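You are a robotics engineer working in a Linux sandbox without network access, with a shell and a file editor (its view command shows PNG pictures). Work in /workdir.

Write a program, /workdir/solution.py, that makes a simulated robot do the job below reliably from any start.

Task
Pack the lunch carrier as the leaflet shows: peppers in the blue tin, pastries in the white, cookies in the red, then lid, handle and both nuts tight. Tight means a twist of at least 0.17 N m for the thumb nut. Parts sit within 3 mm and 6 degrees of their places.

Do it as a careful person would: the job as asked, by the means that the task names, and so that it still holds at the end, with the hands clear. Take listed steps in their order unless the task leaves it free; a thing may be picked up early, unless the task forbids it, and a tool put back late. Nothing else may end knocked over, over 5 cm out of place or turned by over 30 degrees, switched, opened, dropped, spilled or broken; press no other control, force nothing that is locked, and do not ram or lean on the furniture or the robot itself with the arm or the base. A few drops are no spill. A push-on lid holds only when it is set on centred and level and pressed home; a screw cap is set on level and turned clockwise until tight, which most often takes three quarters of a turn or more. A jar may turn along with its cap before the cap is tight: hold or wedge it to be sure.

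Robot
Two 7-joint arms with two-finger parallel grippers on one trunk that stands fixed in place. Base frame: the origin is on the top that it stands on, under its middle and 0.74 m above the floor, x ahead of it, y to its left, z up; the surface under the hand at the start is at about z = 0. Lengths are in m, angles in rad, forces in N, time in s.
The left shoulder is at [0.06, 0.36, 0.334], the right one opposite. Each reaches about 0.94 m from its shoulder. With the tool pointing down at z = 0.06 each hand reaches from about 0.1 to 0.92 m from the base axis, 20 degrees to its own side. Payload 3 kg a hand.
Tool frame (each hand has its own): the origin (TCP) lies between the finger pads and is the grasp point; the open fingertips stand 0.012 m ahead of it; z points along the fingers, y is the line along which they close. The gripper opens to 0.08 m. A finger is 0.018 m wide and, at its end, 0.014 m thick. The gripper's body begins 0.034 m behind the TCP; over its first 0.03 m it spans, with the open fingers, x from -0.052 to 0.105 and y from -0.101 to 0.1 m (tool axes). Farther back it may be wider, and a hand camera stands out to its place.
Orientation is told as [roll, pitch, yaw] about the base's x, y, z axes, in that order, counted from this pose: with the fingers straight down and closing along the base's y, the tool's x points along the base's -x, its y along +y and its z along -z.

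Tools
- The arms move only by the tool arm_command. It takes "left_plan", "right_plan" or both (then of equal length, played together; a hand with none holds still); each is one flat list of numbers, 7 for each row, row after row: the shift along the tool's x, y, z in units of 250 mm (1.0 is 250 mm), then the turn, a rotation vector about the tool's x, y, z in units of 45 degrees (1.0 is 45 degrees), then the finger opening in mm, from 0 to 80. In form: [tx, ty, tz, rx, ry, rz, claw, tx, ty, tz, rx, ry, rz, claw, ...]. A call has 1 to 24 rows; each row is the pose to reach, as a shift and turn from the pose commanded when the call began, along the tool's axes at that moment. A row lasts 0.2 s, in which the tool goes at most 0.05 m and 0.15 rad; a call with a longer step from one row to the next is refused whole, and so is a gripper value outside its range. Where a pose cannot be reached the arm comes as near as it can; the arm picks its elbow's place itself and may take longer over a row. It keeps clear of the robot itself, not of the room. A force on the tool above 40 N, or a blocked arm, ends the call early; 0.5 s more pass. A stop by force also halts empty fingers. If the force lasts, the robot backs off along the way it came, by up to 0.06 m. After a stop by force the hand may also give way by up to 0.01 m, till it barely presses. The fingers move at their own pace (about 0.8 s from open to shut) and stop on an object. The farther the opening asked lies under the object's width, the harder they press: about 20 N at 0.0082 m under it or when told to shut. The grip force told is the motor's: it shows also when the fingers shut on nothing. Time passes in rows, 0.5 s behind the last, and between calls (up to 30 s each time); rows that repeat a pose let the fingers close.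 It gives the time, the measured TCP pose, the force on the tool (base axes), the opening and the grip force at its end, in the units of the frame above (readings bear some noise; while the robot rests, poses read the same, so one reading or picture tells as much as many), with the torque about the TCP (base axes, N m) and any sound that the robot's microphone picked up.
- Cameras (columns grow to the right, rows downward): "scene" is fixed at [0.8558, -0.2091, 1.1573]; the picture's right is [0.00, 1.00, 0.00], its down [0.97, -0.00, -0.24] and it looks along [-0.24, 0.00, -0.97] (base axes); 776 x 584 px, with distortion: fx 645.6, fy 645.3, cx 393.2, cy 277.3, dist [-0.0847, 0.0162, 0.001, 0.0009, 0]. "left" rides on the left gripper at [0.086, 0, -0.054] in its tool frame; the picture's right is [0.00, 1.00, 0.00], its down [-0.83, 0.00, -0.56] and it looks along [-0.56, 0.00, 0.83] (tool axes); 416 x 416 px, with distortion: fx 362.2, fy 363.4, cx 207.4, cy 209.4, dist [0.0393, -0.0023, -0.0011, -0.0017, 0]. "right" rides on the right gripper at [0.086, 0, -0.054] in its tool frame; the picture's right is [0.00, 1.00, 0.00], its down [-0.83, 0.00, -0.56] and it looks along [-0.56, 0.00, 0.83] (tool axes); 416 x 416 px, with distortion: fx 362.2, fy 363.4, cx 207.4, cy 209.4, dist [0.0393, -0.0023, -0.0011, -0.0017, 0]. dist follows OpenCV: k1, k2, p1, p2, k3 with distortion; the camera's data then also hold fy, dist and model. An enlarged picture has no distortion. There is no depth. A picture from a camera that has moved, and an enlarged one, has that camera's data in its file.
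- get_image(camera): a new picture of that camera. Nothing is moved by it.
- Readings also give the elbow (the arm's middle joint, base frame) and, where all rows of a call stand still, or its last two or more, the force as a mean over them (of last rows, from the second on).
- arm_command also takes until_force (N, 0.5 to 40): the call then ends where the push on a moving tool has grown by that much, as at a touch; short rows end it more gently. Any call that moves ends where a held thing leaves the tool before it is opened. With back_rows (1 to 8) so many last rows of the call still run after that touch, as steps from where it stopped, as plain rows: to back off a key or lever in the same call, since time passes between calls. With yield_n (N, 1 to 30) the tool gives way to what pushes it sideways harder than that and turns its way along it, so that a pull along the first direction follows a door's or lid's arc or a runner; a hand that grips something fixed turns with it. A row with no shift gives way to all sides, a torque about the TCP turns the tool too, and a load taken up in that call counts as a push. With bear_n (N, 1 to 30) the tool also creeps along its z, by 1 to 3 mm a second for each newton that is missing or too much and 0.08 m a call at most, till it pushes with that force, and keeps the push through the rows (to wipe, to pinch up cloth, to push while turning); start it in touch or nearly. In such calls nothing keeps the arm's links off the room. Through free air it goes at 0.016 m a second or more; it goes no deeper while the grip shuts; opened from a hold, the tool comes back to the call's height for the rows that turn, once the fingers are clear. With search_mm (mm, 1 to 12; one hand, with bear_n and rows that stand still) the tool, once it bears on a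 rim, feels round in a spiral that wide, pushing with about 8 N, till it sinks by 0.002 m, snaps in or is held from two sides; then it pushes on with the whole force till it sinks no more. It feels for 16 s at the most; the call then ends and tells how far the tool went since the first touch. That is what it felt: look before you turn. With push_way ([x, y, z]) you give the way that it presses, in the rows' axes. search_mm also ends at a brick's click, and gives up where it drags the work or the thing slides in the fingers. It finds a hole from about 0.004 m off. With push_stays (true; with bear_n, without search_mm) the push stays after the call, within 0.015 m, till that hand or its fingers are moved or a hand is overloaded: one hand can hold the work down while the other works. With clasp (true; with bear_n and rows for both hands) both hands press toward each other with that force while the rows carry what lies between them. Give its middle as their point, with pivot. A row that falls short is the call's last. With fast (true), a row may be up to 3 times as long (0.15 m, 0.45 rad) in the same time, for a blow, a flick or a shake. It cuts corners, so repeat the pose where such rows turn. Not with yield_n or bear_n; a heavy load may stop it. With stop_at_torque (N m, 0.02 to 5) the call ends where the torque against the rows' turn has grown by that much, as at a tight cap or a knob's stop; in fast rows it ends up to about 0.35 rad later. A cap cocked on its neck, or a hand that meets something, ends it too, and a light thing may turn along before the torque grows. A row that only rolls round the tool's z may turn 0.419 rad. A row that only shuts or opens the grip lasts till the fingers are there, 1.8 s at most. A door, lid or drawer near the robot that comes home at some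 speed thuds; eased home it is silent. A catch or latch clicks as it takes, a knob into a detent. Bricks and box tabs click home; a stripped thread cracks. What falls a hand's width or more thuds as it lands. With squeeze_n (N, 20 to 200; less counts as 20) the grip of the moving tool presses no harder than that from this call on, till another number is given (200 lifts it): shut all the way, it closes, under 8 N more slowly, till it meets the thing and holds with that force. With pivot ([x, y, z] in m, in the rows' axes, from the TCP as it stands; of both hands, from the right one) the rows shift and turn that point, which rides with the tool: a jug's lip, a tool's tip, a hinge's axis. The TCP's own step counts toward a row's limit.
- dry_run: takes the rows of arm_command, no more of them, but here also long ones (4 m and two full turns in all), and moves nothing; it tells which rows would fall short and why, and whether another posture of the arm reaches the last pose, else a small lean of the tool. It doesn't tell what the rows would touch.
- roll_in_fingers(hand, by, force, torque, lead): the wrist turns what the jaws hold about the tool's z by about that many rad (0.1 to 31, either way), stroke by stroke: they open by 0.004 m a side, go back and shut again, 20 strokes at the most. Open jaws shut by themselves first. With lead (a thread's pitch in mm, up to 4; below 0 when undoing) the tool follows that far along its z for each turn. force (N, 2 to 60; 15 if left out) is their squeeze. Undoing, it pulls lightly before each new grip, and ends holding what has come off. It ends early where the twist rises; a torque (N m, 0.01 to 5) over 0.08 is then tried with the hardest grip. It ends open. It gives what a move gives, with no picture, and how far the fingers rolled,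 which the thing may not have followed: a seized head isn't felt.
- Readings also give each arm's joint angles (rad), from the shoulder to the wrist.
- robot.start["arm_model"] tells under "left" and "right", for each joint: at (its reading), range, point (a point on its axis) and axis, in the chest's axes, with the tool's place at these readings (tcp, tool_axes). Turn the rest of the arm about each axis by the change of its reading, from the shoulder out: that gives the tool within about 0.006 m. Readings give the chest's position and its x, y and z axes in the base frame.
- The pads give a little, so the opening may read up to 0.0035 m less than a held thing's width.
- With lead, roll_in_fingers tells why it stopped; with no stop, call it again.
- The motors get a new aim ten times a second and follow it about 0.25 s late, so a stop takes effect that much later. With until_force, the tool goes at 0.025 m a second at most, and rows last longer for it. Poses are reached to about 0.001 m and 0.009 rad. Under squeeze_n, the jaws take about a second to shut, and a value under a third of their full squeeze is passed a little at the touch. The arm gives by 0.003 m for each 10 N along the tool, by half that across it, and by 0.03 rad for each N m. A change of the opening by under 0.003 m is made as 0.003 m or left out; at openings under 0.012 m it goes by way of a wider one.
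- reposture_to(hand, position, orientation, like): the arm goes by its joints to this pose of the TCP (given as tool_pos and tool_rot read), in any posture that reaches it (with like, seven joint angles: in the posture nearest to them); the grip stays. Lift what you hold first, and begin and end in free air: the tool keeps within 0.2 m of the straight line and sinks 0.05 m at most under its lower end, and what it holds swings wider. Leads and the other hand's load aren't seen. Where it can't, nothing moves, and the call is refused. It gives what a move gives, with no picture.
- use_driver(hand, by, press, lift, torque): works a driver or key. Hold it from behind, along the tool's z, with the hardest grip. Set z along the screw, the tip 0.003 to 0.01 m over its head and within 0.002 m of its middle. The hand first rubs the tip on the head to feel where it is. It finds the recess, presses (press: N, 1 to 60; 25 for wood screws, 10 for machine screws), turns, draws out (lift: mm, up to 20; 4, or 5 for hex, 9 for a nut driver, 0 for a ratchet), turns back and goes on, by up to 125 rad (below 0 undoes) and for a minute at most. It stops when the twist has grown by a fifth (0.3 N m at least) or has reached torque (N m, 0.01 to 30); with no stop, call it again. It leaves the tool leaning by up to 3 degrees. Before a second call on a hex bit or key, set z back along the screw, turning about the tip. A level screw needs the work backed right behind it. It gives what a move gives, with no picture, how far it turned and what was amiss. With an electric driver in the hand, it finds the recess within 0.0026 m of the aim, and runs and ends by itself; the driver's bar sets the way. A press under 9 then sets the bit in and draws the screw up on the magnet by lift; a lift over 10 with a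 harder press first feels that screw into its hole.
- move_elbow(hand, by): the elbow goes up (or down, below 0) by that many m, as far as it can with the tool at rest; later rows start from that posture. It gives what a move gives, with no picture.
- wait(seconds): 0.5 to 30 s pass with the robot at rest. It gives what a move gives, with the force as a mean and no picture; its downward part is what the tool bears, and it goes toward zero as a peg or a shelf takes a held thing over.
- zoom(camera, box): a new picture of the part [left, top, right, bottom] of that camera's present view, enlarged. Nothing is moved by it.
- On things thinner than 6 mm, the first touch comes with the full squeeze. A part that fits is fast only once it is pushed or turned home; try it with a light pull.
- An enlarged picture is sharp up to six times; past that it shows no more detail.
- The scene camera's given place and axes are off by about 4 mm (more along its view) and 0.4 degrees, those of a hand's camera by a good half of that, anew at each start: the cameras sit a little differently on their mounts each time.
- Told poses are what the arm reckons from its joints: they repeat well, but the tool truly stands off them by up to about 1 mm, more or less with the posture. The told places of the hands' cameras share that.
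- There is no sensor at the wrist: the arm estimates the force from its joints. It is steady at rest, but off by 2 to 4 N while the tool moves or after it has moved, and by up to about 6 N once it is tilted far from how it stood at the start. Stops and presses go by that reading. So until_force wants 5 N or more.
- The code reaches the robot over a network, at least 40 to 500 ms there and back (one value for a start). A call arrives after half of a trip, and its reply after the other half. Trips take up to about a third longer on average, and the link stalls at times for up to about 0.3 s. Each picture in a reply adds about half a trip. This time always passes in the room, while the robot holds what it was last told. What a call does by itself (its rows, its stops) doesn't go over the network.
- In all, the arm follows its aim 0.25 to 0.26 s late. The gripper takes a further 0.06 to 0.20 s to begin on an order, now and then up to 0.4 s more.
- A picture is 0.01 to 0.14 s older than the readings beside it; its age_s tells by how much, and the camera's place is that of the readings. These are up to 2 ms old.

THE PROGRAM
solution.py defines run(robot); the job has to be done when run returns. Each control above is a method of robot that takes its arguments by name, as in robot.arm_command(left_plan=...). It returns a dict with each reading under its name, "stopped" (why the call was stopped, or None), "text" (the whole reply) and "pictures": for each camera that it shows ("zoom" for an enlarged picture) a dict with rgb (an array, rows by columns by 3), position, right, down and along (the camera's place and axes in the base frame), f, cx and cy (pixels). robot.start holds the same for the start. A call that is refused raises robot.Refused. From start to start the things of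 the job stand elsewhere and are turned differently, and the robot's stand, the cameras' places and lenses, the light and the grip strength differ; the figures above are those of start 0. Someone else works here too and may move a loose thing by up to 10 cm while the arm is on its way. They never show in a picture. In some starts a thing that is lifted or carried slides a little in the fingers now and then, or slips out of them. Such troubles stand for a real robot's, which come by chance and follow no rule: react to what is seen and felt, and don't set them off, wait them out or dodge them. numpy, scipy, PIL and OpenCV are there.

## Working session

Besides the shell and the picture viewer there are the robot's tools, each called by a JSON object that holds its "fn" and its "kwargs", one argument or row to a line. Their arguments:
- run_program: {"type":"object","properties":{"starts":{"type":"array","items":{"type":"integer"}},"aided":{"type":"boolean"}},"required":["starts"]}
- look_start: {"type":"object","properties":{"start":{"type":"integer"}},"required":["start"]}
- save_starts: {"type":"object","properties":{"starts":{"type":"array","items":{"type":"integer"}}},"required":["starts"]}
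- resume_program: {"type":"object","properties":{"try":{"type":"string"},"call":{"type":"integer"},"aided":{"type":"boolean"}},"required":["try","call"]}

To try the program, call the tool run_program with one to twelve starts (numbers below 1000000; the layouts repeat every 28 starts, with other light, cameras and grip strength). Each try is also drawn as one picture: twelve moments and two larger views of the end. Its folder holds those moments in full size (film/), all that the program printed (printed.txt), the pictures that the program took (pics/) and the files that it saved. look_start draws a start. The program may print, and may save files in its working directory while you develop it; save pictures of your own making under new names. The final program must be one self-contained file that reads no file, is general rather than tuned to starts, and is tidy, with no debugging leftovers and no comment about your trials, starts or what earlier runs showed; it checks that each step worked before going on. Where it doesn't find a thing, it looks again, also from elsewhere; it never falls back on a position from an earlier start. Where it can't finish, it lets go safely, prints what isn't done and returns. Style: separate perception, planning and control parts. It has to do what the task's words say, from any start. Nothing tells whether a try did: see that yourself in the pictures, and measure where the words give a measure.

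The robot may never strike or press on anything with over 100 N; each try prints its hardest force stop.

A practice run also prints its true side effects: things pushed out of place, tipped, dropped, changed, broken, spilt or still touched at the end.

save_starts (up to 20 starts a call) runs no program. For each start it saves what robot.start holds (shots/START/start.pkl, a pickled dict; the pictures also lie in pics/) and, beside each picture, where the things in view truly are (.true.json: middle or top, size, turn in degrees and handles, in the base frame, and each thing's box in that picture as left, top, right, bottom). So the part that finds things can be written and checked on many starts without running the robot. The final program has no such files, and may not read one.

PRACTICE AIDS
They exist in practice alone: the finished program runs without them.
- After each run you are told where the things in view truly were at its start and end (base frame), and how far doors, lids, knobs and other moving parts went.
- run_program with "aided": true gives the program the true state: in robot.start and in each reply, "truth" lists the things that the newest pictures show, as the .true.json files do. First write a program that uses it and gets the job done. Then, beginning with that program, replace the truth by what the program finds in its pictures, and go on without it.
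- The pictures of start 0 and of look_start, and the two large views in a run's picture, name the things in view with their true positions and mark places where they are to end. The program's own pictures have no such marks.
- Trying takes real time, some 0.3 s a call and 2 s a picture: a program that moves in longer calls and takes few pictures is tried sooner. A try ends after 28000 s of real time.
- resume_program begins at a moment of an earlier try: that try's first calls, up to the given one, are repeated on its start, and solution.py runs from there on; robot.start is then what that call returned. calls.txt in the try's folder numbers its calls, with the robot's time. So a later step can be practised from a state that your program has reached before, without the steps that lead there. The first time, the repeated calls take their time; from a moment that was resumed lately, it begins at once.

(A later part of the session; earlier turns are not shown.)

```bash
cd /workdir; cat src/c_find.py
```

```text
# ======================================================================================================
# Perception: finding the parts on the table
# ======================================================================================================

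PAINTS = {  # ranges of hue, in degrees, and of saturation
    'blue': (195, 265, 0.2, 1), 'red': (-20, 17, 0.4, 1), 'green': (50, 110, 0.35, 1), 'baked': (17, 52, 0.48, 1),
    'brass': (26, 65, 0.33, 1), 'wood': (5, 40, 0.3, 1), 'paper': (-30, 70, 0, 0.33),
    'pale': (-90, 270, 0, 0.33), 'steel': (-90, 270, 0, 0.38),
}
PAINT_SHARE = {'green': 0.45}  # from above, little of a pepper's skin shows round its filling
CELL = 2 * MM
REACH_LOW, REACH_HIGH = np.array([0.1, -0.85]), np.array([0.85, 0.65])  # the part of the table that is searched
OVERHEAD = View({'rgb': np.zeros((700, 700, 3), np.uint8), 'position': 5 * Z, 'right': Y, 'down': X, 'along': -Z,
                 'f': 5000, 'cx': 350, 'cy': 350})


def has_paint(colours, paint):
    low, high, dull, vivid = PAINTS[paint]
    hue, saturation, _ = cv2.split(cv2.cvtColor(colours.astype(np.float32) / 255, cv2.COLOR_RGB2HSV))
    return ((hue - low) % 360 <= high - low) & (dull <= saturation) & (saturation <= vivid)


def paint_match(body, views, scenery=()):
    """From 0 to 1, whether the body's main piece shows in its colour, and some of each smaller one does too."""
    blinds = blinds_of([body], -0.35 * MM) + blinds_of([other for other in scenery if other is not body])
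    match = 1.0
    for number, solid in enumerate(body.shape.solids):
        if not solid.paint:
            continue
        points, hits = body.pose(solid.skin[::len(solid.skin) // 90 + 1]), []
        for view in views:
            if number:
                seen = points[view.sees(points)]
            else:
                inset = points + 0.07 * (body.pose(solid.middle) - points)
                seen = inset[view.sees(inset + unit(view.camera.p - inset) * (0.1 * solid.radius + MM), blinds)]
            if len(seen):
                hits += list(has_paint(sample(view.rgb, view.project(seen)[None]), solid.paint)[0])
        share = np.mean(hits) if hits else 0.5
        match *= 0.65 + 0.35 * min(1, share / 0.08) if number else min(1, share / PAINT_SHARE.get(solid.paint, 0.7))
    return match


def edge_support(body, views, reach=3 * MM):
    """The share of the body's contour that has an edge near it."""
    strengths = [np.zeros(1)]
    for view in views:
        points, normals = contours(view, body)
        if len(points):
            span = max(2.0, reach * view.scale(body.centre))
            offsets, peaks = edge_peaks(view, view.project(points), normals, span)
            strengths.append((peaks * np.exp(-0.5 * (offsets / span) ** 2)).max(1))
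    return np.concatenate(strengths).mean()


class Chart:
    """What some views show in level planes, on one grid."""

    def __init__(self, views):
        self.views = views
        seen = np.vstack([view.on_plane(view.size * [(0, 0), (0, 1), (1, 0), (1, 1)], 0)[:, :2] for view in views])
        low, high = np.maximum(seen.min(0), REACH_LOW), np.minimum(seen.max(0), REACH_HIGH)
        self.grid = np.stack(np.mgrid[low[0]:high[0]:CELL, low[1]:high[1]:CELL], -1)
        self.layers = {}

    def layer(self, z):
        """Each cell's edge, as its strength and twice the angle of its normal, and its colour in each view."""
        z = round(z / (4 * MM)) * 4 * MM
        if z not in self.layers:
            points = np.c_[self.grid.reshape(-1, 2), np.full(self.grid[..., 0].size, z)]
            edges, count, colours = 0j, 0.0, []
            for view in self.views:
                pixels = view.project(points).reshape(self.grid.shape)
                tones, free = sample(view.tones, pixels), sample(view.free_area, pixels) > 0
                slope = (cv2.Sobel(tones, -1, 0, 1) + 1j * cv2.Sobel(tones, -1, 1, 0)) / 4 / (tones[..., :1] + 50)
                square = (slope ** 2).sum(2)
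                edges, count = edges + free * square / (np.abs(square) + 0.11 ** 2), count + free
                colours.append((sample(view.rgb, pixels), free))
            self.layers[z] = (edges / np.maximum(count, 1.3)).astype(np.complex64), colours
        return self.layers[z]

    def response(self, body):
        """How well the outline of a body that stands at the origin matches, for each shift of it."""
        points, normals = contours(OVERHEAD, body)
        height = np.median(points[:, 2])
        level = np.abs(points[:, 2] - height) < 18 * MM
        phases = (normals[level, 1] + 1j * normals[level, 0]) ** 2
        weights = 1 / np.maximum((np.abs(phases[:, None] - phases) < 0.8).mean(1), 0.15)  # rare directions tell most
        cells = np.round(points[level, :2] / CELL).astype(int)
        half = np.abs(cells).max()
        kernel = np.zeros((2 * half + 1,) * 2, np.complex64)
        np.add.at(kernel, tuple((cells + half).T), phases * weights / weights.sum())
        edges = self.layer(height)[0]
        return sum(cv2.filter2D(part(edges), -1, part(kernel), borderType=cv2.BORDER_CONSTANT) for part in (np.real, np.imag))

    def painted(self, body):
        """The cells round which the body's main colour shows."""
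        solid = body.shape.solids[0]
        colours = self.layer(np.median(contours(OVERHEAD, body)[0][:, 2]))[1]
        shown = np.any([has_paint(colour, solid.paint) & free for colour, free in colours], axis=0)
        return cv2.blur(shown.astype(np.float32), (int(1.5 * min(solid.radius, 0.06) / CELL),) * 2) > 0.12

    def spots(self, sketches, count):
        """The places where so many things may be that match a sketch, each with the sketches' order of merit."""
        responses = np.array([self.response(sketch) for sketch in sketches])
        best = responses.max(0)
        peaks = np.argwhere((best == cv2.dilate(best, np.ones((15, 15)))) & (best > 0.1) & self.painted(sketches[0]))
        peaks = sorted(map(tuple, peaks), key=lambda peak: -best[peak])
        return [(np.r_[self.grid[peak], 0], np.argsort(-responses[(slice(None), *peak)]))
                for peak in peaks[:40 if len(sketches) > 1 else 3 * count + 2]
                if best[peak] > 0.5 * best[peaks[:count][-1]]]


def rest_height(body, mats):
    """How far the body must rise to rest on the table and the mats."""
    points = np.vstack([body.skin, body.pose(circle(body.shape.foot, 0))])
    ground = np.zeros(len(points))
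    for mat in mats:
        ground[mat.distance(np.c_[points[:, :2], np.full(len(points), MAT_TOP / 2 * MM)]) < 0] = MAT_TOP * MM
    return (ground - points[:, 2]).max()


def at_rest(body, mats):
    """The body as it would lie at its place: upright things stand flat, or tip over a mat's edge."""
    def dropped(rotation):
        trial = body.at(Pose(body.centre - rotation @ body.shape.centre, rotation))
        return trial.at(trial.pose.raised(rest_height(trial, mats)))

    if body.fallen:
        level = unit(np.cross(Z, body.pose.R[:, 2]))
        return dropped(turn(level, FALLEN_TILT.get(body.kind, np.pi / 2) - body.pose.tilt) @ body.pose.R)
    rested = dropped(shortest_turn(body.pose.R[:, 2], Z) @ body.pose.R)
    for mat in mats:
        local = mat.pose.inverse()(body.centre)
        beyond = np.abs(local[:2]) - mat.shape.solids[0].points.max(0)[:2]
        if 0 < beyond.max() < body.shape.radius:
            edge = np.cross(Z, mat.pose.R[:, beyond.argmax()] * np.sign(local[beyond.argmax()]))
            leaning = [dropped(turn(edge, angle) @ rested.pose.R) for angle in np.arange(0, 40, 1.5) * DEG]
            rested = min(leaning, key=lambda trial: trial.centre[2])
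    return rested


def refit(body, views, mats, scenery=(), reach=6 * MM):
    """The body, fitted to the views as a thing that lies on the table or, with `mats` None, as high and as tilted
    as it is. Its quality covers edges and colours."""
    for span in (reach, 2.5 * MM):
        body = body.at(body.pose) if mats is None else at_rest(body, mats)
        sway = 0.02 if body.pose.tilt < 0.5 * DEG else min(8, 3 * MM / body.shape.radius / DEG)
        fit([body], views, [belief((20, 20, 0.05 + sway / 6), (sway, sway, 20))], span, scenery)
    body.quality *= paint_match(body, views, scenery)
    return body


def attitudes(kind):
    """The ways in which a part may lie on the table."""
    def spun(first, last, step, tipped=np.eye(3)):
        return [turn(Z, yaw * DEG) @ tipped for yaw in np.arange(first, last, step)]

    if kind in FIXTURES:
        return spun(-14, 15, 2)
    if kind == 'pepper':
        return spun(0, 1, 1) + spun(0, 360, 30, turn(Y, FALLEN_TILT[kind]))
    if kind == 'handle':
        return spun(0, 180, 5) + spun(0, 360, 5, turn(X, FALLEN_TILT[kind]))
    return spun(0, 1, 1) if SHAPES[kind].round else spun(0, 180, 7.5)


def seeing(views, body):
    return [view for view in views if view.sees(body.skin[::25]).mean() > (0.1 if body.kind in FIXTURES else 0.5)]


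def candidates(chart, kind, count, mats):
    """Fitted guesses of where things of a kind lie."""
    sketches = [Body(kind, Pose(-rotation @ SHAPES[kind].centre, rotation)) for rotation in attitudes(kind)]
    raised = MAT_TOP / 2 * MM if mats else 0
    sketches = [sketch.at(sketch.pose.raised(rest_height(sketch, []) + raised)) for sketch in sketches]
    oblong = kind in (*FIXTURES, 'handle')
    shortlist = []
    for shift, order in chart.spots(sketches if oblong else sketches[:1], count):
        guesses = [sketches[k].at(sketches[k].pose.shifted(shift)) for k in (order[:2] if oblong else range(len(sketches)))]
        views = seeing(chart.views, guesses[0])
        if views and paint_match(guesses[0], views) > 0.25:
            for guess in guesses:
                guess.quality = edge_support(guess, views) * paint_match(guess, views)
            shortlist.append((sorted(guesses, key=lambda guess: -guess.quality)[:3], views))
    shortlist.sort(key=lambda entry: -entry[0][0].quality)
    return [max((refit(guess, views, mats) for guess in guesses), key=lambda body: body.quality)
            for guesses, views in shortlist[:count + 3]]


def overlap(a, b):
    return min(a.distance(b.centre)[0], b.distance(a.centre)[0]) < 0 or np.linalg.norm(a.centre - b.centre) < 20 * MM


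def find(views, wanted, mats=(), known=()):
    """Bodies for the wanted kinds, each given with its count. Where guesses compete, the better one wins."""
    chart, found = Chart(views), []
    guesses = [(body, count) for kind, count in wanted.items() if count for body in candidates(chart, kind, count, mats)]
    for body, count in sorted(guesses, key=lambda guess: -guess[0].quality):
        free = not any(overlap(body, other) for other in (*known, *found))
        if free and body.quality > PRESENT and sum(other.kind == body.kind for other in found) < count:
            found.append(body)
    return found


def find_again(views, part):
    """A part of the carrier, wherever the carrier has been moved to; None if it is not seen."""
    sketches = [part.at(Pose(Z * part.pose.p[2], rotation)) for rotation in attitudes(part.kind)]
    guesses = []
    for shift, _ in Chart(views).spots(sketches[:1], 1):
        placed = [sketch.at(sketch.pose.shifted(shift)) for sketch in sketches]
        showing = seeing(views, placed[0])
        if showing:
            guess = max(placed, key=lambda body: edge_support(body, showing))
            for reach in (6 * MM, 2.5 * MM):
                fit([guess], showing, [RESTING], reach)
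            guess.quality *= paint_match(guess, showing)
            guesses.append(guess)
    return max((guess for guess in guesses if guess.quality > PRESENT), key=lambda guess: guess.quality, default=None)


def find_lodged(views, kind, place, carrier):
    """A part that has come to rest on the carrier, in or near a place, at any slant; None if there is none."""
    shape, chance = SHAPES[kind], np.random.default_rng(0)
    guesses = [Body(kind, place)]
    for spread in np.repeat((0.1, 0.3, 1.0), (60, 200, 600 if shape.radius < 0.04 else 0)):
        rotation = turn(chance.normal(size=3) * spread * (1.0 if shape.radius < 0.04 else 0.5)) @ place.R
        shift = chance.normal(size=3) * spread * (0.025, 0.025, 0.015)
        guesses.append(Body(kind, Pose(place(shape.centre) + (*shift[:2], abs(shift[2])) - rotation @ shape.centre, rotation)))
    packed = [body for body in carrier if body.kind == kind]
    scored = [(edge_support(guess, views) * paint_match(guess, views, carrier), guess) for guess in guesses
              if not any(overlap(guess, body) for body in packed)]
    shortlist = guesses[:1] + [guess for _, guess in sorted(scored, key=lambda entry: -entry[0])[:8]]
    for guess in shortlist:
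        for reach in (6 * MM, 2.5 * MM):
            fit([guess], views, [LOOSE], reach, carrier)
        guess.quality *= paint_match(guess, views, carrier)
    found = [guess for guess in shortlist if guess.quality > PRESENT and guess.centre[2] > place(shape.centre)[2] - 5 * MM
             and not any(overlap(guess, body) for body in packed)]
    return max(found, key=lambda guess: guess.quality, default=None)


class Table:
    """What is known of the things on the table. The carrier is its frame, followed by what has been packed."""

    def __init__(self):
        self.fixtures, self.loose, self.carrier = [], [], []

    @property
    def mats(self):
        return [body for body in self.fixtures if 'mat' in body.kind]

    @property
    def frame(self):
        return self.carrier[0]

    @property
    def top(self):
        """The topmost tin of the carrier, or its bare frame."""
        return [body for body in self.carrier if body is self.frame or body.kind in TIN_HEIGHT][-1]

    def bodies(self, but=None):
        return [body for body in self.fixtures + self.loose + self.carrier if body is not but]

    def lodges(self, body):
        """Whether a loose part rests on the carrier and not on the table."""
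        return np.linalg.norm((body.centre - self.frame.centre)[:2]) < TIN_OUTSIDE * MM or body.centre[2] > 70 * MM

    def follow(self, part, pose):
        """Slide and turn the carrier on the table, so that one of its parts comes to the pose."""
        rotation = turn(Z, wrap(pose.yaw - part.pose.yaw, np.pi))
        change = Pose((pose.p - rotation @ part.pose.p) * (1, 1, 0), rotation)
        for body in self.carrier:
            body.pose = change @ body.pose

    def locate_carrier(self, views):
        """Find the carrier, and the mats and the leaflet if they aren't known yet. Returns whether it was found."""
        self.fixtures += find(views, {kind: int(all(body.kind != kind for body in self.fixtures)) for kind in FIXTURES})
        found = find_again(views, self.top if self.carrier else Body('frame', Pose()))
        if found and self.carrier:
            self.follow(self.top, found.pose)
        elif found:
            self.carrier = [found.at(found.pose.levelled(0))]
        return bool(found)

    def locate_parts(self, views):
        """Find the parts that lie on the table. Returns whether all parts are accounted for."""
        lodged = [body for body in self.loose if self.lodges(body)]
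        wanted = {kind: count - sum(body.kind == kind for body in self.carrier + lodged) for kind, count in PARTS.items()}
        self.loose = lodged + find(views, wanted, self.mats, self.carrier + lodged)
        return len(self.loose) - len(lodged) == sum(wanted.values())
```

```bash
cd /workdir; cat src/b_fit.py; cat dev/mock.py
```

```text
# ======================================================================================================
# Perception: pictures, and the fitting of known shapes to their edges
# ======================================================================================================

class View:
    """One picture with its camera. `blinds` are placed solids that may hide what is looked for."""

    def __init__(self, picture, mount=None, blinds=()):
        self.rgb = np.asarray(picture['rgb'])
        axes = np.c_[picture['right'], picture['down'], picture['along']]
        self.told = Pose(picture['position'], Rotation.from_matrix(axes).as_matrix())
        self.mount = mount or Pose()
        self.focal = np.array([picture['f'], picture.get('fy', picture['f'])], float)
        self.middle = np.array([picture['cx'], picture['cy']], float)
        self.lens = np.array(picture.get('dist', np.zeros(5)), float)
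        self.size = np.array(self.rgb.shape[1::-1])
        self.blinds = list(blinds)
        self.slip = np.zeros(3)
        red, green, blue = cv2.split(cv2.GaussianBlur(self.rgb.astype(np.float32), (0, 0), 0.8))
        self.tones = cv2.merge([(red + green + blue) / 3, 1.6 * (red - green), 1.6 * ((red + green) / 2 - blue)])

    @property
    def camera(self):
        return (self.told @ self.mount).shifted(self.slip)

    def project(self, points):
        local = self.camera.inverse()(np.atleast_2d(points))
        x, y = np.clip(local[:, :2] / np.maximum(local[:, 2:], 1e-3), -2, 2).T
        k1, k2, p1, p2, _ = self.lens
        r2 = x * x + y * y
        grow = 1 + k1 * r2 + k2 * r2 * r2
        bent = np.c_[x * grow + 2 * p1 * x * y + p2 * (r2 + 2 * x * x),
                     y * grow + p1 * (r2 + 2 * y * y) + 2 * p2 * x * y]
        return bent * self.focal + self.middle

    def rays(self, pixels):
        matrix = np.array([[self.focal[0], 0, self.middle[0]], [0, self.focal[1], self.middle[1]], [0, 0, 1]])
        flat = cv2.undistortPoints(np.array(pixels, float).reshape(-1, 1, 2), matrix, self.lens)[:, 0]
        return unit(np.c_[flat, np.ones(len(flat))] @ self.camera.R.T)

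    def on_plane(self, pixels, z):
        rays, eye = self.rays(pixels), self.camera.p
        return eye + rays * (z - eye[2]) / np.minimum(rays[:, 2:], -1e-3)

    def scale(self, point):
        """Pixels per metre at a point."""
        return self.focal[0] / max((point - self.camera.p) @ self.camera.R[:, 2], 0.02)

    @cached_property
    def free_area(self):
        """A mask of the picture without its border and its blinds."""
        mask = np.pad(np.ones(self.size[::-1] - 6, np.uint8), 3)
        for solid, pose, _ in self.blinds:
            if self.camera.inverse()(pose(solid.points))[:, 2].min() > 0.01:
                hull = cv2.convexHull(self.project(pose(solid.points)).astype(np.int32))
                cv2.fillConvexPoly(mask, hull, 0)
        return cv2.erode(mask, np.ones((9, 9)))

    def inside(self, pixels, border=3):
        return ((pixels > border) & (pixels < self.size - 1 - border)).all(1)

    def sees(self, points, blinds=()):
        """Which points lie in the picture and are not hidden."""
        points = np.atleast_2d(points)
        seen, eye = self.inside(self.project(points)), self.camera.p
        for solid, pose, margin in itertools.chain(self.blinds, blinds):
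            back = pose.inverse()
            seen &= ~solid.hides(back(points), back(eye), margin)
        return seen


def sample(image, pixels):
    pixels = np.asarray(pixels, np.float32)
    return cv2.remap(image, pixels[..., 0], pixels[..., 1], cv2.INTER_LINEAR, borderMode=cv2.BORDER_REPLICATE)


def blinds_of(bodies, margin=0.7 * MM):
    return [(solid, body.pose, margin) for body in bodies for solid in body.shape.solids]


def outline(view, points):
    """Evenly spaced points on the outline of a convex piece, with the outline's direction."""
    pixels = view.project(points)
    order = cv2.convexHull(pixels.astype(np.float32), returnPoints=False)[:, 0]
    order = np.append(order, order[0])
    run = np.r_[0, np.cumsum(np.linalg.norm(np.diff(pixels[order], axis=0), axis=1))]
    count = int(np.clip(run[-1] / 4, 12, 110))
    stations = (np.arange(count) + 0.5) * run[-1] / count
    leg = np.clip(np.searchsorted(run, stations) - 1, 0, len(order) - 2)
    share = ((stations - run[leg]) / np.maximum(run[leg + 1] - run[leg], 1e-9))[:, None]
    start, end = points[order[leg]], points[order[leg + 1]]
    return start + share * (end - start), unit(end - start)


def contours(view, body, blinds=()):
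    """The visible contour points of a body and their normals in the picture."""
    solids = body.shape.solids
    curves = [outline(view, body.pose(solid.points)) for solid in solids if solid.drawn]
    curves += [(body.pose(points), tangents @ body.pose.R.T) for points, tangents in body.shape.edges]
    points, tangents = (np.vstack(part) for part in zip(*curves))
    lifted = points + unit(view.camera.p - points) * 2.5 * MM
    seen = view.sees(lifted, [(solid, body.pose, -0.35 * MM) for solid in solids] + list(blinds))
    points, tangents = points[seen], tangents[seen]
    run = unit(view.project(points + tangents * 1e-4) - view.project(points))
    return points, np.c_[run[:, 1], -run[:, 0]]


def edge_peaks(view, pixels, normals, reach):
    """Along each normal, the offsets and strengths (0 to 1) of the clearest edges within reach."""
    step = max(1.0, reach / 16)
    offsets = np.arange(-reach - 2 * step, reach + 2.01 * step, step)
    along = np.c_[-normals[:, 1], normals[:, 0]][:, None]
    spots = pixels[:, None] + offsets[None, :, None] * normals[:, None]
    profile = sum(sample(view.tones, spots + side * 1.5 * along) for side in (-1, 0, 1)) / 3
    slope = np.linalg.norm(profile[:, 2:] - profile[:, :-2], axis=2) / (profile[:, 1:-1, 0] + 50)
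    before, here, after = slope[:, :-2], slope[:, 1:-1], slope[:, 2:]
    strength = np.where((here >= before) & (here > after), here ** 2 / (here ** 2 + 0.11 ** 2), 0)
    fine = 0.5 * (before - after) / np.minimum(before - 2 * here + after, -1e-9)
    best = np.argsort(-strength * np.exp(-0.5 * (offsets[2:-2] / reach) ** 2), axis=1)[:, :4]
    rows = np.arange(len(pixels))[:, None]
    return offsets[2:-2][best] + step * np.clip(fine[rows, best], -1, 1), strength[rows, best]


def belief(shifts, turns, axes=np.eye(3)):
    """How firmly a pose is known, from its spreads in millimetres and degrees along and about some axes."""
    spreads = np.broadcast_to(shifts, 3) * MM, np.broadcast_to(turns, 3) * DEG
    return block_diag(*(axes @ np.diag(spread ** -2.0) @ axes.T for spread in spreads))


LOOSE = belief(5, 10)
RESTING = belief((20, 20, 0.02), (0.01, 0.01, 20))  # flat on its support, anywhere
STANDING = belief((2.5, 2.5, 0.02), (0.01, 0.01, 1.5))  # flat on its support, about where it was last seen
MOUNTED, FIXED = belief(2, 0.3), belief(1e-4, 1e-5)
PRESENT = 0.38  # the least quality of a fit that counts
EDGE_NOISE = 2.0  # pixels; neighbouring samples share their errors, so this is set high


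def fit(bodies, views, beliefs, reach=4 * MM, scenery=(), calibrate=False, nudge=()):
    """Move the bodies until their contours lie on the pictures' edges. Returns the merit of the outcome.

    `beliefs` tells for each body how firmly its present pose is known. Each view may slip off its told place a little;
    with `calibrate`, the mount of the camera that took them is fitted too. `nudge` offsets the start of the search.
    Each body's quality is set to the share of its contour that found an edge.
    """
    starts = [Pose(body.centre, body.pose.R) for body in bodies]
    first_view, first_mount = 6 * len(bodies), 6 * len(bodies) + 3 * len(views)
    slip = (0.4 if calibrate else 1.2) * MM
    prior = block_diag(*beliefs, np.eye(3 * len(views)) / slip ** 2, MOUNTED if calibrate else FIXED)

    def offsets():
        moves = [np.r_[body.centre - start.p, turn_vector(body.pose.R @ start.R.T)] for body, start in zip(bodies, starts)]
        mount = np.r_[views[0].mount.p, turn_vector(views[0].mount.R)] * calibrate
        return np.concatenate(moves + [view.slip for view in views] + [mount])

    def move(change):
        for b, body in enumerate(bodies):
            rotation = turn(change[6 * b + 3:6 * b + 6]) @ body.pose.R
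            body.pose = Pose(body.centre + change[6 * b:6 * b + 3] - rotation @ body.shape.centre, rotation)
        for v, view in enumerate(views):
            view.slip = view.slip + change[first_view + 3 * v:first_view + 3 * v + 3]
            if calibrate:
                view.mount = view.mount @ Pose(change[first_mount:first_mount + 3], turn(change[first_mount + 3:]))

    move(np.r_[nudge, np.zeros(len(prior) - len(nudge))] - offsets() * (np.arange(len(prior)) >= first_view))
    for narrowing in (1.0, 0.5, 0.25, 0.1):
        marks = []
        for (b, body), (v, view) in itertools.product(enumerate(bodies), enumerate(views)):
            others = blinds_of([other for other in (*bodies, *scenery) if other is not body])
            points, normals = contours(view, body, others)
            if len(points) > 5:
                span = max(3.0, reach * narrowing * view.scale(body.centre))
                pixels = view.project(points)
                peaks, strengths = edge_peaks(view, pixels, normals, span)
                targets = (pixels * normals).sum(1)[:, None] + peaks
                marks.append((b, v, body.pose.inverse()(points), normals, targets, strengths, span))
        for tightening in (0.6, 0.45, 0.33):
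            normal_matrix, pull, support = prior.copy(), -prior @ offsets(), np.zeros((len(bodies), 2))
            for b, v, local, normals, targets, strengths, span in marks:
                body, view = bodies[b], views[v]
                points, camera = body.pose(local), view.camera
                misses = targets - (view.project(points) * normals).sum(1)[:, None]
                likely = strengths * np.exp(-0.5 * (misses / (span * tightening)) ** 2)
                miss = (likely * misses).sum(1) / (likely.sum(1) + 1e-9)
                weight = likely.sum(1) / (likely.sum(1) + 0.25) / max(EDGE_NOISE, span * tightening) ** 2
                seen = camera.inverse()(points)
                slope = np.c_[normals, -(normals * seen[:, :2]).sum(1) / seen[:, 2]] * view.focal[0] / seen[:, 2:]
                world = slope @ camera.R.T
                jacobian = np.c_[world, np.cross(points - body.centre, world), -world, -slope, -np.cross(seen, slope)]
                if body.shape.round:
                    jacobian[:, 3:6] -= np.outer(jacobian[:, 3:6] @ body.pose.R[:, 2], body.pose.R[:, 2])
                slots = np.r_[6 * b + np.arange(6), first_view + 3 * v + np.arange(3), first_mount + np.arange(6)]
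                normal_matrix[np.ix_(slots, slots)] += jacobian.T @ (jacobian * weight[:, None])
                pull[slots] += jacobian.T @ (weight * miss)
                tolerance = max(1.2, 0.4 * MM * view.scale(body.centre))
                support[b] += (strengths * np.exp(-0.5 * (misses / tolerance) ** 2)).max(1).sum(), len(points)
            move(np.linalg.solve(normal_matrix, pull))
    for body, (found, sought) in zip(bodies, support):
        body.quality = found / max(sought, 25)
    return sum(body.quality for body in bodies) - 0.003 * offsets() @ prior @ offsets()


def fit_well(bodies, views, beliefs, reach=4 * MM, scenery=(), calibrate=False):
    """Fit from several starts and keep the best outcome, since a contour may lock on to a neighbouring edge."""
    poses, nudges = [body.pose for body in bodies], [()]
    for b, (body, firmness) in enumerate(zip(bodies, beliefs)):
        for block, step in ((np.s_[:3], 4 * MM), (np.s_[3:], 5 * DEG))[:1 if body.shape.round else 2]:
            values, axes = np.linalg.eigh(firmness[block, block])
            nudges += [np.r_[np.zeros(6 * b + (block.start or 0)), side * step * axis]
                       for value, axis in zip(values, axes.T) if value ** -0.5 > 0.39 * step for side in SIDES]

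    def merit(nudge):
        for body, pose in zip(bodies, poses):
            body.pose = pose
        return fit(bodies, views, beliefs, reach, scenery, calibrate, nudge)

    merit(max(nudges, key=merit))
"""kinematic mock: python3 dev/mock.py start"""
import sys, pickle, os, json, glob
os.makedirs('/tmp/mock', exist_ok=True); os.chdir('/tmp/mock')
src = ''.join(open(f).read() for f in sorted(glob.glob('/workdir/src/[a-z]_*.py')))
exec(compile(src, 'all', 'exec'))
s = sys.argv[1]
cache = f'/workdir/v/det{s}.pkl'
if not os.path.exists(cache):
    def loadview(f):
        d = json.load(open(f[:-4] + '.json')); d['rgb'] = cv2.imread(f)[:, :, ::-1].copy(); v = View(d)
        v.blinds = [(a, p, 1.5*MM) for a, p in hand_pieces(v.told @ CAMERA.inverse(), 0.08)[:4]]; return v
    V = [loadview(f) for f in sorted(glob.glob(f'/workdir/runs/013_start{s}/pics/*.png')) if '000_' not in f][:6]
    T = Table(); print(T.locate_carrier(V), T.locate_parts(V))
    pickle.dump({k: [(b.kind, b.pose.p, b.pose.R) for b in getattr(T, k)] for k in ('fixtures', 'loose', 'carrier')}, open(cache, 'wb'))
DET = pickle.load(open(cache, 'rb'))
def fit(bodies, views, *a, **k):
    for b in bodies: b.quality = 0.9
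def fit_well(bodies, *a, **k): fit(bodies, None)
def paint_match(*a): return 1.0
def _lc(self, views):
    if not self.carrier:
        for k, v in DET.items(): setattr(self, k, [Body(t[0], Pose(t[1], t[2])) for t in v])
    return True
Table.locate_carrier = _lc; Table.locate_parts = lambda self, v: True
Crew.inspect = lambda *a: None
STOP_AT, STATE = 99, None
exec(compile(open('/workdir/dev/wrap.py').read().replace("cv2.imwrite(", "0 and (").replace("pickle.dump(", "0 and ("), 'wrap', 'exec'))
class Robot:
    class Refused(Exception): pass
    def __init__(self):
        self.start = pickle.load(open(f'/workdir/shots/{s}/start.pkl', 'rb'))
        self.t = 0; self.pose = {k: Pose(self.start[f'{k}_tool_pos'], DOWN) for k in ('left', 'right')}; self.w = dict(left=0.08, right=0.08)
        self.q = {k: self.start[f'{k}_joint angles'][6] for k in self.w}
    def reply(self):
        r = dict(self.start, time_s=self.t, stopped=None, text='')
        for k in self.w:
            r[f'{k}_tool_pos'] = self.pose[k].p; r[f'{k}_tool_rot'] = Rotation.from_matrix(self.pose[k].R @ DOWN).as_euler('xyz'); r[f'{k}_gripper_width'] = self.w[k]
            r[f'{k}_joint angles'] = [0] * 6 + [self.q[k]]
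        return r
    def arm_command(self, **kw):
        if 'stop_at_torque' in kw:
            self.n = getattr(self, 'n', 0) + 1
            if self.n % 6 in (0, 5): return dict(self.reply(), stopped='torque')
        for k in self.w:
            if f'{k}_plan' in kw:
                rows = np.array(kw[f'{k}_plan']).reshape(-1, 7); assert len(rows) <= 24
                base = self.pose[k]; sg = 1 if k == 'left' else -1
                for row in rows:
                    new = base @ Pose(row[:3] * 0.25, turn(row[3:6], 45 * DEG)); d, a = self.pose[k].gap(new)
                    assert d <= 0.05 and a <= 0.15 or d < 0.002 and a < 0.419, (d, a)
                    self.pose[k] = new; self.w[k] = row[6] * MM
                    self.q[k] += wrap(sg * (heading_of(new) - bearing(new.p - (0.06, sg * 0.36, 0))) - self.q[k])
                    if not -209 * DEG < self.q[k] < 119 * DEG: print('WRIST', k, self.q[k] / DEG)
                self.t += (0.5 + 0.2 * len(rows)) / (('left_plan' in kw) + ('right_plan' in kw))
                if kw.get('until_force'): self.t += base.gap(new)[0] / 0.025
        d = np.linalg.norm(self.pose['left'].p - self.pose['right'].p)
        if d < 0.22: print('CLOSE', d)
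        return self.reply()
    def dry_run(self, **kw): return dict(text='ok')
    def get_image(self, camera): return dict(self.reply(), pictures=self.start['pictures'])
    def zoom(self, camera, box): return dict(self.reply(), pictures={'zoom': self.start['pictures'][camera]})
    def wait(self, seconds): return self.reply()
t0 = time.process_time(); run(Robot()); print('cpu', time.process_time() - t0)
```

```bash
cd /workdir; cat dev/lg.sh; dev/lg.sh 018_start26 330 420 230 | head -150
```

```text
#!/bin/bash
# lg.sh run first last [width]
awk -v a=$2 -v b=$3 '{ if (match($0,/^\[ *[0-9]+/)) { n=substr($0,2,RLENGTH-1)+0; if (n>=a && n<=b) print } }' /workdir/runs/$1/log.txt | grep -vE "\] (choose [a-z]|fetch|stack [a-z]|fill [a-z]|pick [a-z]|gauge (left|right)|confirm [a-z])" | sed "s/left_plan/L/; s/right_plan/R/; s/stop_at_torque/T/; s/until_force/U/; s/squeeze_n/sq/; s/'//g; s/  */ /g; s/the commanded pose.*//" | cut -c1-${4:-200}
[ 330 540.4] fit072 confirm | handle p=[ 459.25 -168.38 148.1 ] yaw=91.7 tilt=0.2 q=0.71 d=[-0.18 -0.62 -2.9 ] r=[-0.07 0.22 0.19] | frame p=[ 459.37 -167.78 -0. ] yaw=91.5 tilt=0.0 q=0.70 d=[-0.12 -0.03 0. ] r=[ 0. -0. 0.01] slip
[ 330 540.4] confirm -> rel [ -0.6 0.13 151. ] want (0, 0, 151.0) error 0.6 mm 0.2 deg cpu 3.8
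[ 330 540.4] packed handle
[ 330 540.4] ===== 16 nut (-70.0, 0, 154.8)
[ 331 547.0] arm {R: 9} r [ 479.4 -501.1 354.1] h-0.1 F[-0.5 0.8 -0.4] Tz-0.16 w38.8/0.0 
[ 333 547.0] choose -> left pick [535.14 150.7 23.5 ] h-0 lean 0 release [ 461.25 -237.75 170.3 ] h-88 lean 0 gripcost 0.0 cpu 0.3
[ 334 550.5] arm {L: 13} l [535.4 150.6 67.1] h-0.2 F[-0.5 -1.5 1. ] Tz-0.22 w37.4/0.0 
[ 335 550.5] fit073 pick | nut p=[536.27 149.88 8. ] yaw=0.0 tilt=0.0 q=0.80 d=[ 1.12 -0.81 0. ] r=[-0. -0. 0.] slips [[0.0, 0.0, -0.7]] 
[ 336 553.1] arm {L: 3, U: 6.0} l [536.7 149.4 23.1] h-0.3 F[-1.5 -1.3 0.6] Tz-0.04 w37.4/0.1 
[ 337 554.3] arm {L: 1, sq: 200} l [536.6 149.5 23.1] h-0.3 F[-1.4 -1.3 0.8] Tz-0.03 w24.1/30.4 
[ 338 555.3] arm {L: 2} l [536.4 149.4 48.4] h-0.3 F[-0.2 0.9 -1.5] Tz-0.28 w24.1/29.7 
[ 339 555.3] fit074 check_load | nut p=[537. 149.33 33.52] yaw=-0.0 tilt=0.8 q=0.78 d=[ 0.86 -0.08 0.22] r=[ 0.07 -0.88 -0. ] slips [[-0.2, 0.4, -0.0]] paint 0.66 cpu 0.1
[ 339 555.3] pick -> True cpu 0.3
[ 340 558.8] arm {L: 13, R: 13} l [ 462.3 -237.7 194.6] h-88.6 F[-0.6 -0.7 1. ] Tz-0.14 w24.1/29.4 r [ 327.7 -395.6 363.7] h59.9 F[ 0.2 -0.7 -0.9] Tz-0.21 w38.8/0.1 
[ 343 561.6] arm {R: 9} r [ 591. -395.2 364. ] h120.0 F[-1. -0.4 -0.6] Tz-0.17 w38.8/0.1 
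[ 344 561.6] fit075 gauge | nut p=[ 461.7 -237.06 179.7 ] yaw=-88.2 tilt=0.3 q=0.87 d=[-0.57 0.69 -0.12] r=[-0.05 -0.03 0. ] | frame p=[ 459.62 -168.5 -0. ] yaw=91.6 tilt=0.0 q=0.66 d=[ 0.25 -0.72 0. ] r=[0. 0. 0.08] slips [[0.4, 
[ 344 561.6] gauge -> load in tool [ 0.04 -0.65 15.01] nominal [ 0. 0. 15.5] rot [ 0.01 -1.05 -0.29] cpu 1.9
[ 345 564.9] arm {L: 2, U: 6.0} l [ 462.3 -238.5 177.7] h-88.5 F[ 0.9 -1.4 -1.1] Tz-0.09 w24.1/29.6 
[ 346 564.9] fit076 check_load | nut p=[ 461.66 -239.31 163.13] yaw=-88.2 tilt=0.1 q=0.89 d=[ 0.04 -1.08 0.43] r=[ 0.06 -0.14 0. ] slips [[-0.1, 0.2, -0.1]] paint 1.00 cpu 0.1
[ 347 566.4] arm {L: 1, U: 10} l [ 462.1 -238.3 173.1] h-88.5 F[ 0.6 -1. 1.3] Tz-0.08 w24.1/30.4 l changed by as much as was asked; 
[ 347 566.4] tighten left nut
[ 348 567.6] arm {L: 3} l [ 462.5 -238.6 172.9] h-143.8 F[-3.5 -0.1 1.5] Tz-0.22 w24.1/30.0 
[ 349 568.6] arm {L: 1} l [ 462.5 -238.6 172.9] h-143.8 F[-0.9 0.2 0.9] Tz-0.17 w31.2/0.0 
[ 350 569.4] arm {L: 1} l [ 461.4 -239.4 170.5] h-143.3 F[-0.6 0.4 0.5] Tz-0.17 w31.2/0.0 
[ 351 572.4] arm {L: 8, sq: 200} l [ 462.5 -238.2 170.3] h-33.6 F[ 0.2 1.3 -0.7] Tz-0.19 w22.6/29.7 
[ 352 574.4] arm {L: 5, T: 0.3} l [ 461.8 -239.2 169.9] h-143.5 F[1.1 0.5 0.6] Tz-0.16 w22.6/30.2 
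[ 353 577.2] arm {L: 8, sq: 200} l [ 461.6 -239.5 170.4] h-33.1 F[ 0.3 0.4 -0.2] Tz-0.14 w24.1/30.0 
[ 354 578.9] arm {L: 5, T: 0.3} l [ 461.5 -239.5 170. ] h-143.5 F[ 0.6 -0.8 0.2] Tz-0.03 w24.1/29.3 
[ 355 582.0] arm {L: 8, sq: 200} l [ 461.3 -239.3 169.9] h-33.2 F[-0.1 0. -0.6] Tz-0.11 w22.6/30.1 
[ 356 583.8] arm {L: 5, T: 0.3} l [ 461.8 -239.2 169.5] h-143.6 F[ 0.8 -1. -0.3] Tz-0.17 w22.6/30.0 
[ 357 586.6] arm {L: 8, sq: 200} l [ 461.7 -239.6 170.3] h-33.3 F[ 0. -0.2 0.9] Tz-0.03 w24.1/30.0 
[ 358 588.2] arm {L: 5, T: 0.3} l [ 461.4 -239.5 169.9] h-143.4 F[ 0.5 -1.1 1. ] Tz-0.17 w24.1/29.8 
[ 359 591.2] arm {L: 8, sq: 200} l [ 461.9 -239.7 169.8] h-33.5 F[1.4 0.8 0.4] Tz-0.2 w22.6/29.6 
[ 360 593.2] arm {L: 5, T: 0.3} l [ 460.8 -239.5 169.2] h-143.5 F[-0.9 -3.7 0.7] Tz-0.19 w22.6/30.1 
[ 361 596.0] arm {L: 8, sq: 200} l [ 461.5 -239.6 170.1] h-33.3 F[-1.1 -2.3 0.3] Tz-0.19 w24.1/29.5 
[ 362 597.6] arm {L: 5, T: 0.3} l [ 460.6 -239.8 169.9] h-143.4 F[-3. -1.5 0.9] Tz-0.17 w24.1/29.7 
[ 363 600.6] arm {L: 8, sq: 200} l [ 461.2 -239.6 170.4] h-33.0 F[-1.5 -1.8 0.5] Tz-0.08 w22.6/30.2 
[ 364 602.2] arm {L: 5, T: 0.3} l [ 460.5 -239.6 169.8] h-143.5 F[-2.1 -1.8 -1.3] Tz-0.13 w22.6/29.8 
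[ 365 605.3] arm {L: 8, sq: 200} l [ 461.4 -239.7 170.3] h-33.1 F[ 1. -1.3 0.8] Tz-0.07 w24.1/29.5 
[ 366 606.9] arm {L: 5, T: 0.3} l [ 460.7 -239.5 170. ] h-143.6 F[-1.8 -2.8 0.9] Tz-0.21 w24.1/30.4 
[ 367 609.9] arm {L: 8, sq: 200} l [ 461.6 -239.6 169.9] h-33.1 F[-0.6 -0.3 0.9] Tz-0.07 w22.6/29.9 
[ 368 611.6] arm {L: 5, T: 0.3} l [ 460.9 -239.6 169.6] h-143.6 F[-1.8 -3.3 -0.3] Tz-0.12 w22.6/30.2 
[ 369 614.6] arm {L: 8, sq: 200} l [ 461.8 -239.6 170.1] h-33.1 F[-0.6 -1.4 -0.4] Tz-0.17 w24.1/30.1 
[ 370 616.2] arm {L: 5, T: 0.3} l [ 461. -239.8 169.9] h-143.6 F[-1.5 -3.8 0.8] Tz-0.07 w24.1/30.1 
[ 371 619.4] arm {L: 8, sq: 200} l [ 461.5 -239.5 170.5] h-33.1 F[ 0. -1.2 1.2] Tz0.01 w22.6/29.9 
[ 372 621.0] arm {L: 5, T: 0.3} l [ 461.1 -239.5 170.1] h-143.6 F[-0.8 -3.8 0.7] Tz-0.24 w22.6/29.8 
[ 373 624.0] arm {L: 8, sq: 200} l [ 461.7 -239.6 170.4] h-33.4 F[-0.8 -2.1 0.2] Tz-0.07 w24.1/30.2 
[ 374 625.6] arm {L: 5, T: 0.3} l [ 460.9 -239.6 170. ] h-143.8 F[-1.6 -1.1 1.7] Tz-0.12 w24.1/30.0 
[ 375 628.6] arm {L: 8, sq: 200} l [ 461.7 -239.5 169.9] h-33.2 F[ 0.3 -0.9 -0.5] Tz-0.06 w22.6/29.5 
[ 376 630.2] arm {L: 5, T: 0.3} l [ 461.1 -239.5 169.7] h-143.3 F[-4. -0.9 2. ] Tz-0.13 w22.6/30.2 
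[ 377 633.2] arm {L: 8, sq: 200} l [ 461.8 -239.4 170.7] h-33.2 F[-1.3 -3.2 -0.4] Tz-0.13 w24.1/29.7 
[ 378 634.8] arm {L: 5, T: 0.3} l [ 461.1 -239.3 170.1] h-143.3 F[-0.8 -2.7 0.4] Tz-0.1 w24.1/30.1 
[ 379 637.6] arm {L: 8, sq: 200} l [ 461.8 -239.4 169.9] h-33.1 F[-1. -1.2 1. ] Tz-0.16 w22.6/30.4 
[ 380 639.1] arm {L: 5, T: 0.3} l [ 461.2 -239.3 169.4] h-143.4 F[-2.6 -2.3 -0.2] Tz-0.01 w22.6/29.3 
[ 381 642.2] arm {L: 8, sq: 200} l [ 461.6 -239.6 170.7] h-33.2 F[-0.7 0.1 2.2] Tz-0.05 w24.1/29.9 
[ 382 643.8] arm {L: 5, T: 0.3} l [ 461.3 -239.6 170.3] h-143.3 F[ 1. 1. -0.3] Tz-0.13 w24.1/30.6 
[ 383 646.8] arm {L: 8, sq: 200} l [ 461.8 -239.7 170.5] h-33.1 F[-0.2 0.2 -1.5] Tz-0.1 w22.6/30.1 
[ 384 648.3] arm {L: 5, T: 0.3} l [ 461.3 -239.7 170.2] h-143.5 F[-3. -1.6 0.8] Tz-0.06 w22.6/30.2 
[ 385 651.7] arm {L: 8, sq: 200} l [ 461.7 -239.7 170.5] h-33.3 F[ 0.2 -0.4 1.1] Tz-0.08 w24.1/29.7 
[ 386 653.3] arm {L: 5, T: 0.3} l [ 461.3 -239.4 170.1] h-143.3 F[-1.3 0.8 1.4] Tz-0.17 w24.1/29.8 
[ 387 656.5] arm {L: 8, sq: 200} l [ 461.8 -239.8 170.6] h-33.2 F[-0.9 -0.6 -1.3] Tz-0.14 w22.2/30.3 
[ 388 658.1] arm {L: 5, T: 0.3} l [ 461.2 -239.4 170.3] h-143.8 F[-0.1 -2.6 0.6] Tz-0.13 w22.2/30.0 
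[ 389 661.3] arm {L: 8, sq: 200} l [ 461.7 -239.4 170.5] h-33.1 F[-0.6 -1.1 -0.5] Tz-0.14 w23.9/30.5 
[ 390 663.0] arm {L: 5, T: 0.3} l [ 461.2 -239.3 170.2] h-143.5 F[-0.8 0.3 0.5] Tz-0.19 w23.8/30.2 
[ 391 666.0] arm {L: 8, sq: 200} l [ 461.7 -239.3 170.6] h-33.2 F[-0.9 0. 0.7] Tz-0.09 w22.2/30.3 
[ 392 667.6] arm {L: 5, T: 0.3} l [ 461.2 -239.3 170.2] h-143.2 F[-0.5 0.1 1.7] Tz-0.13 w22.2/29.7 
[ 393 670.6] arm {L: 8, sq: 200} l [ 461.8 -239.4 170.3] h-33.1 F[-0.3 -0.7 2.3] Tz0.01 w23.9/29.2 
[ 394 672.2] arm {L: 5, T: 0.3} l [ 461.4 -239.4 169.6] h-143.7 F[-1.1 -2.3 -0.4] Tz-0.2 w23.9/30.3 
[ 395 675.0] arm {L: 8, sq: 200} l [ 461.7 -239.4 170.2] h-33.1 F[-1. 0.2 0.8] Tz-0.05 w22.2/29.8 
[ 396 676.6] arm {L: 5, T: 0.3} l [ 461.3 -239.4 169.8] h-143.5 F[-0.4 -0.4 0.9] Tz-0.07 w22.2/30.3 
[ 397 679.7] arm {L: 8, sq: 200} l [ 461.8 -239.5 170.1] h-33.1 F[-0.3 0.1 2. ] Tz-0.14 w23.9/30.1 
[ 398 681.2] arm {L: 5, T: 0.3} l [ 461.2 -239.5 169.8] h-143.6 F[-1. -2.6 0.7] Tz-0.03 w23.9/29.9 
[ 399 684.4] arm {L: 8, sq: 200} l [ 461.3 -239.2 170.7] h-33.3 F[-1.4 -0.5 -0.3] Tz-0.12 w22.2/30.1 
[ 400 686.1] arm {L: 5, T: 0.3} l [ 461.7 -239.1 170.4] h-143.5 F[-0.3 1.3 1.1] Tz-0.15 w22.2/30.2 
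[ 401 689.1] arm {L: 8, sq: 200} l [ 461.8 -239.5 170.2] h-33.5 F[-0.5 -0.8 1.4] Tz-0.05 w23.8/29.7 
[ 402 690.7] arm {L: 5, T: 0.3} l [ 461.2 -239.4 169.8] h-143.7 F[-2.3 -0.8 1.3] Tz-0.09 w23.8/29.8 
[ 403 694.0] arm {L: 8, sq: 200} l [ 461.8 -239.5 169.8] h-33.4 F[-2.1 0. -0.8] Tz-0.17 w22.2/30.0 
[ 404 696.0] arm {L: 5, T: 0.3} l [ 461.3 -239.2 169.5] h-143.5 F[-2.7 -2.3 -0.9] Tz-0.09 w22.2/29.7 
[ 405 698.9] arm {L: 8, sq: 200} l [ 461.6 -239.2 170.6] h-32.9 F[-2.5 1. 0.8] Tz-0.1 w23.8/30.5 
[ 406 700.5] arm {L: 5, T: 0.3} l [ 461.7 -239.3 170.2] h-143.4 F[-1.2 1.1 0.8] Tz-0.15 w23.8/29.3 
[ 407 703.8] arm {L: 8, sq: 200} l [ 461.7 -239.3 170.1] h-33.1 F[-2. -0.1 1.6] Tz-0.15 w22.2/29.7 
[ 408 706.1] arm {L: 5, T: 0.3} l [ 461.6 -239.4 169.5] h-143.1 F[-0.3 -3. -1. ] Tz-0.17 w22.2/30.6 
[ 409 709.6] arm {L: 8, sq: 200} l [ 461.7 -239.3 171.3] h-33.5 F[-0.8 0.9 2.6] Tz-0.08 w23.8/29.8 
[ 410 711.2] arm {L: 5, T: 0.3} l [ 461.6 -239.3 170.8] h-143.6 F[0.9 0.8 3.1] Tz-0.1 w23.8/29.8 
[ 411 712.2] arm {L: 1} l [ 461.6 -239.1 169.5] h-143.6 F[-0.1 0.1 1.5] Tz-0.11 w30.8/0.1 
[ 412 713.2] arm {L: 2} l [ 461.3 -239.1 216.5] h-143.5 F[-0.5 -0.2 -0.4] Tz-0.23 w30.8/0.2 
[ 414 715.9] arm {R: 9} r [ 328. -395.7 364. ] h59.6 F[-1.1 0.1 -0.9] Tz-0.2 w38.8/0.0 
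[ 415 715.9] fit077 confirm | nut p=[ 460.64 -238.75 148.56] yaw=91.6 tilt=0.7 q=0.85 d=[-0.95 -0.21 -6.24] r=[-0.68 0.03 0. ] | frame p=[ 459.39 -168.76 -0. ] yaw=91.0 tilt=0.0 q=0.67 d=[-0.23 -0.26 0. ] r=[ 0. 0. -0.6] slips [[0
[ 415 715.9] MISHAP in confirm the nut does not sit in its place
[ 415 715.9] recover nut
[ 415 715.9] survey
[ 416 723.0] arm {L: 20, R: 20} l [396.9 149.4 462.4] h0.2 F[-0.8 -0.2 -0.3] Tz-0.07 w30.8/0.1 r [ 307.7 -419.8 485.4] h0.0 F[ 0.2 0.2 -0.4] Tz-0.19 w38.8/0.0 
[ 419 725.8] arm {L: 6, R: 6} l [559.5 249.9 357.6] h0.2 F[-1.2 0.1 0.6] Tz-0.02 w30.8/0.1 r [ 520.4 -279.4 426.9] h0.1 F[ 0.1 -0.3 -0.3] Tz-0.17 w38.8/0.1 
```

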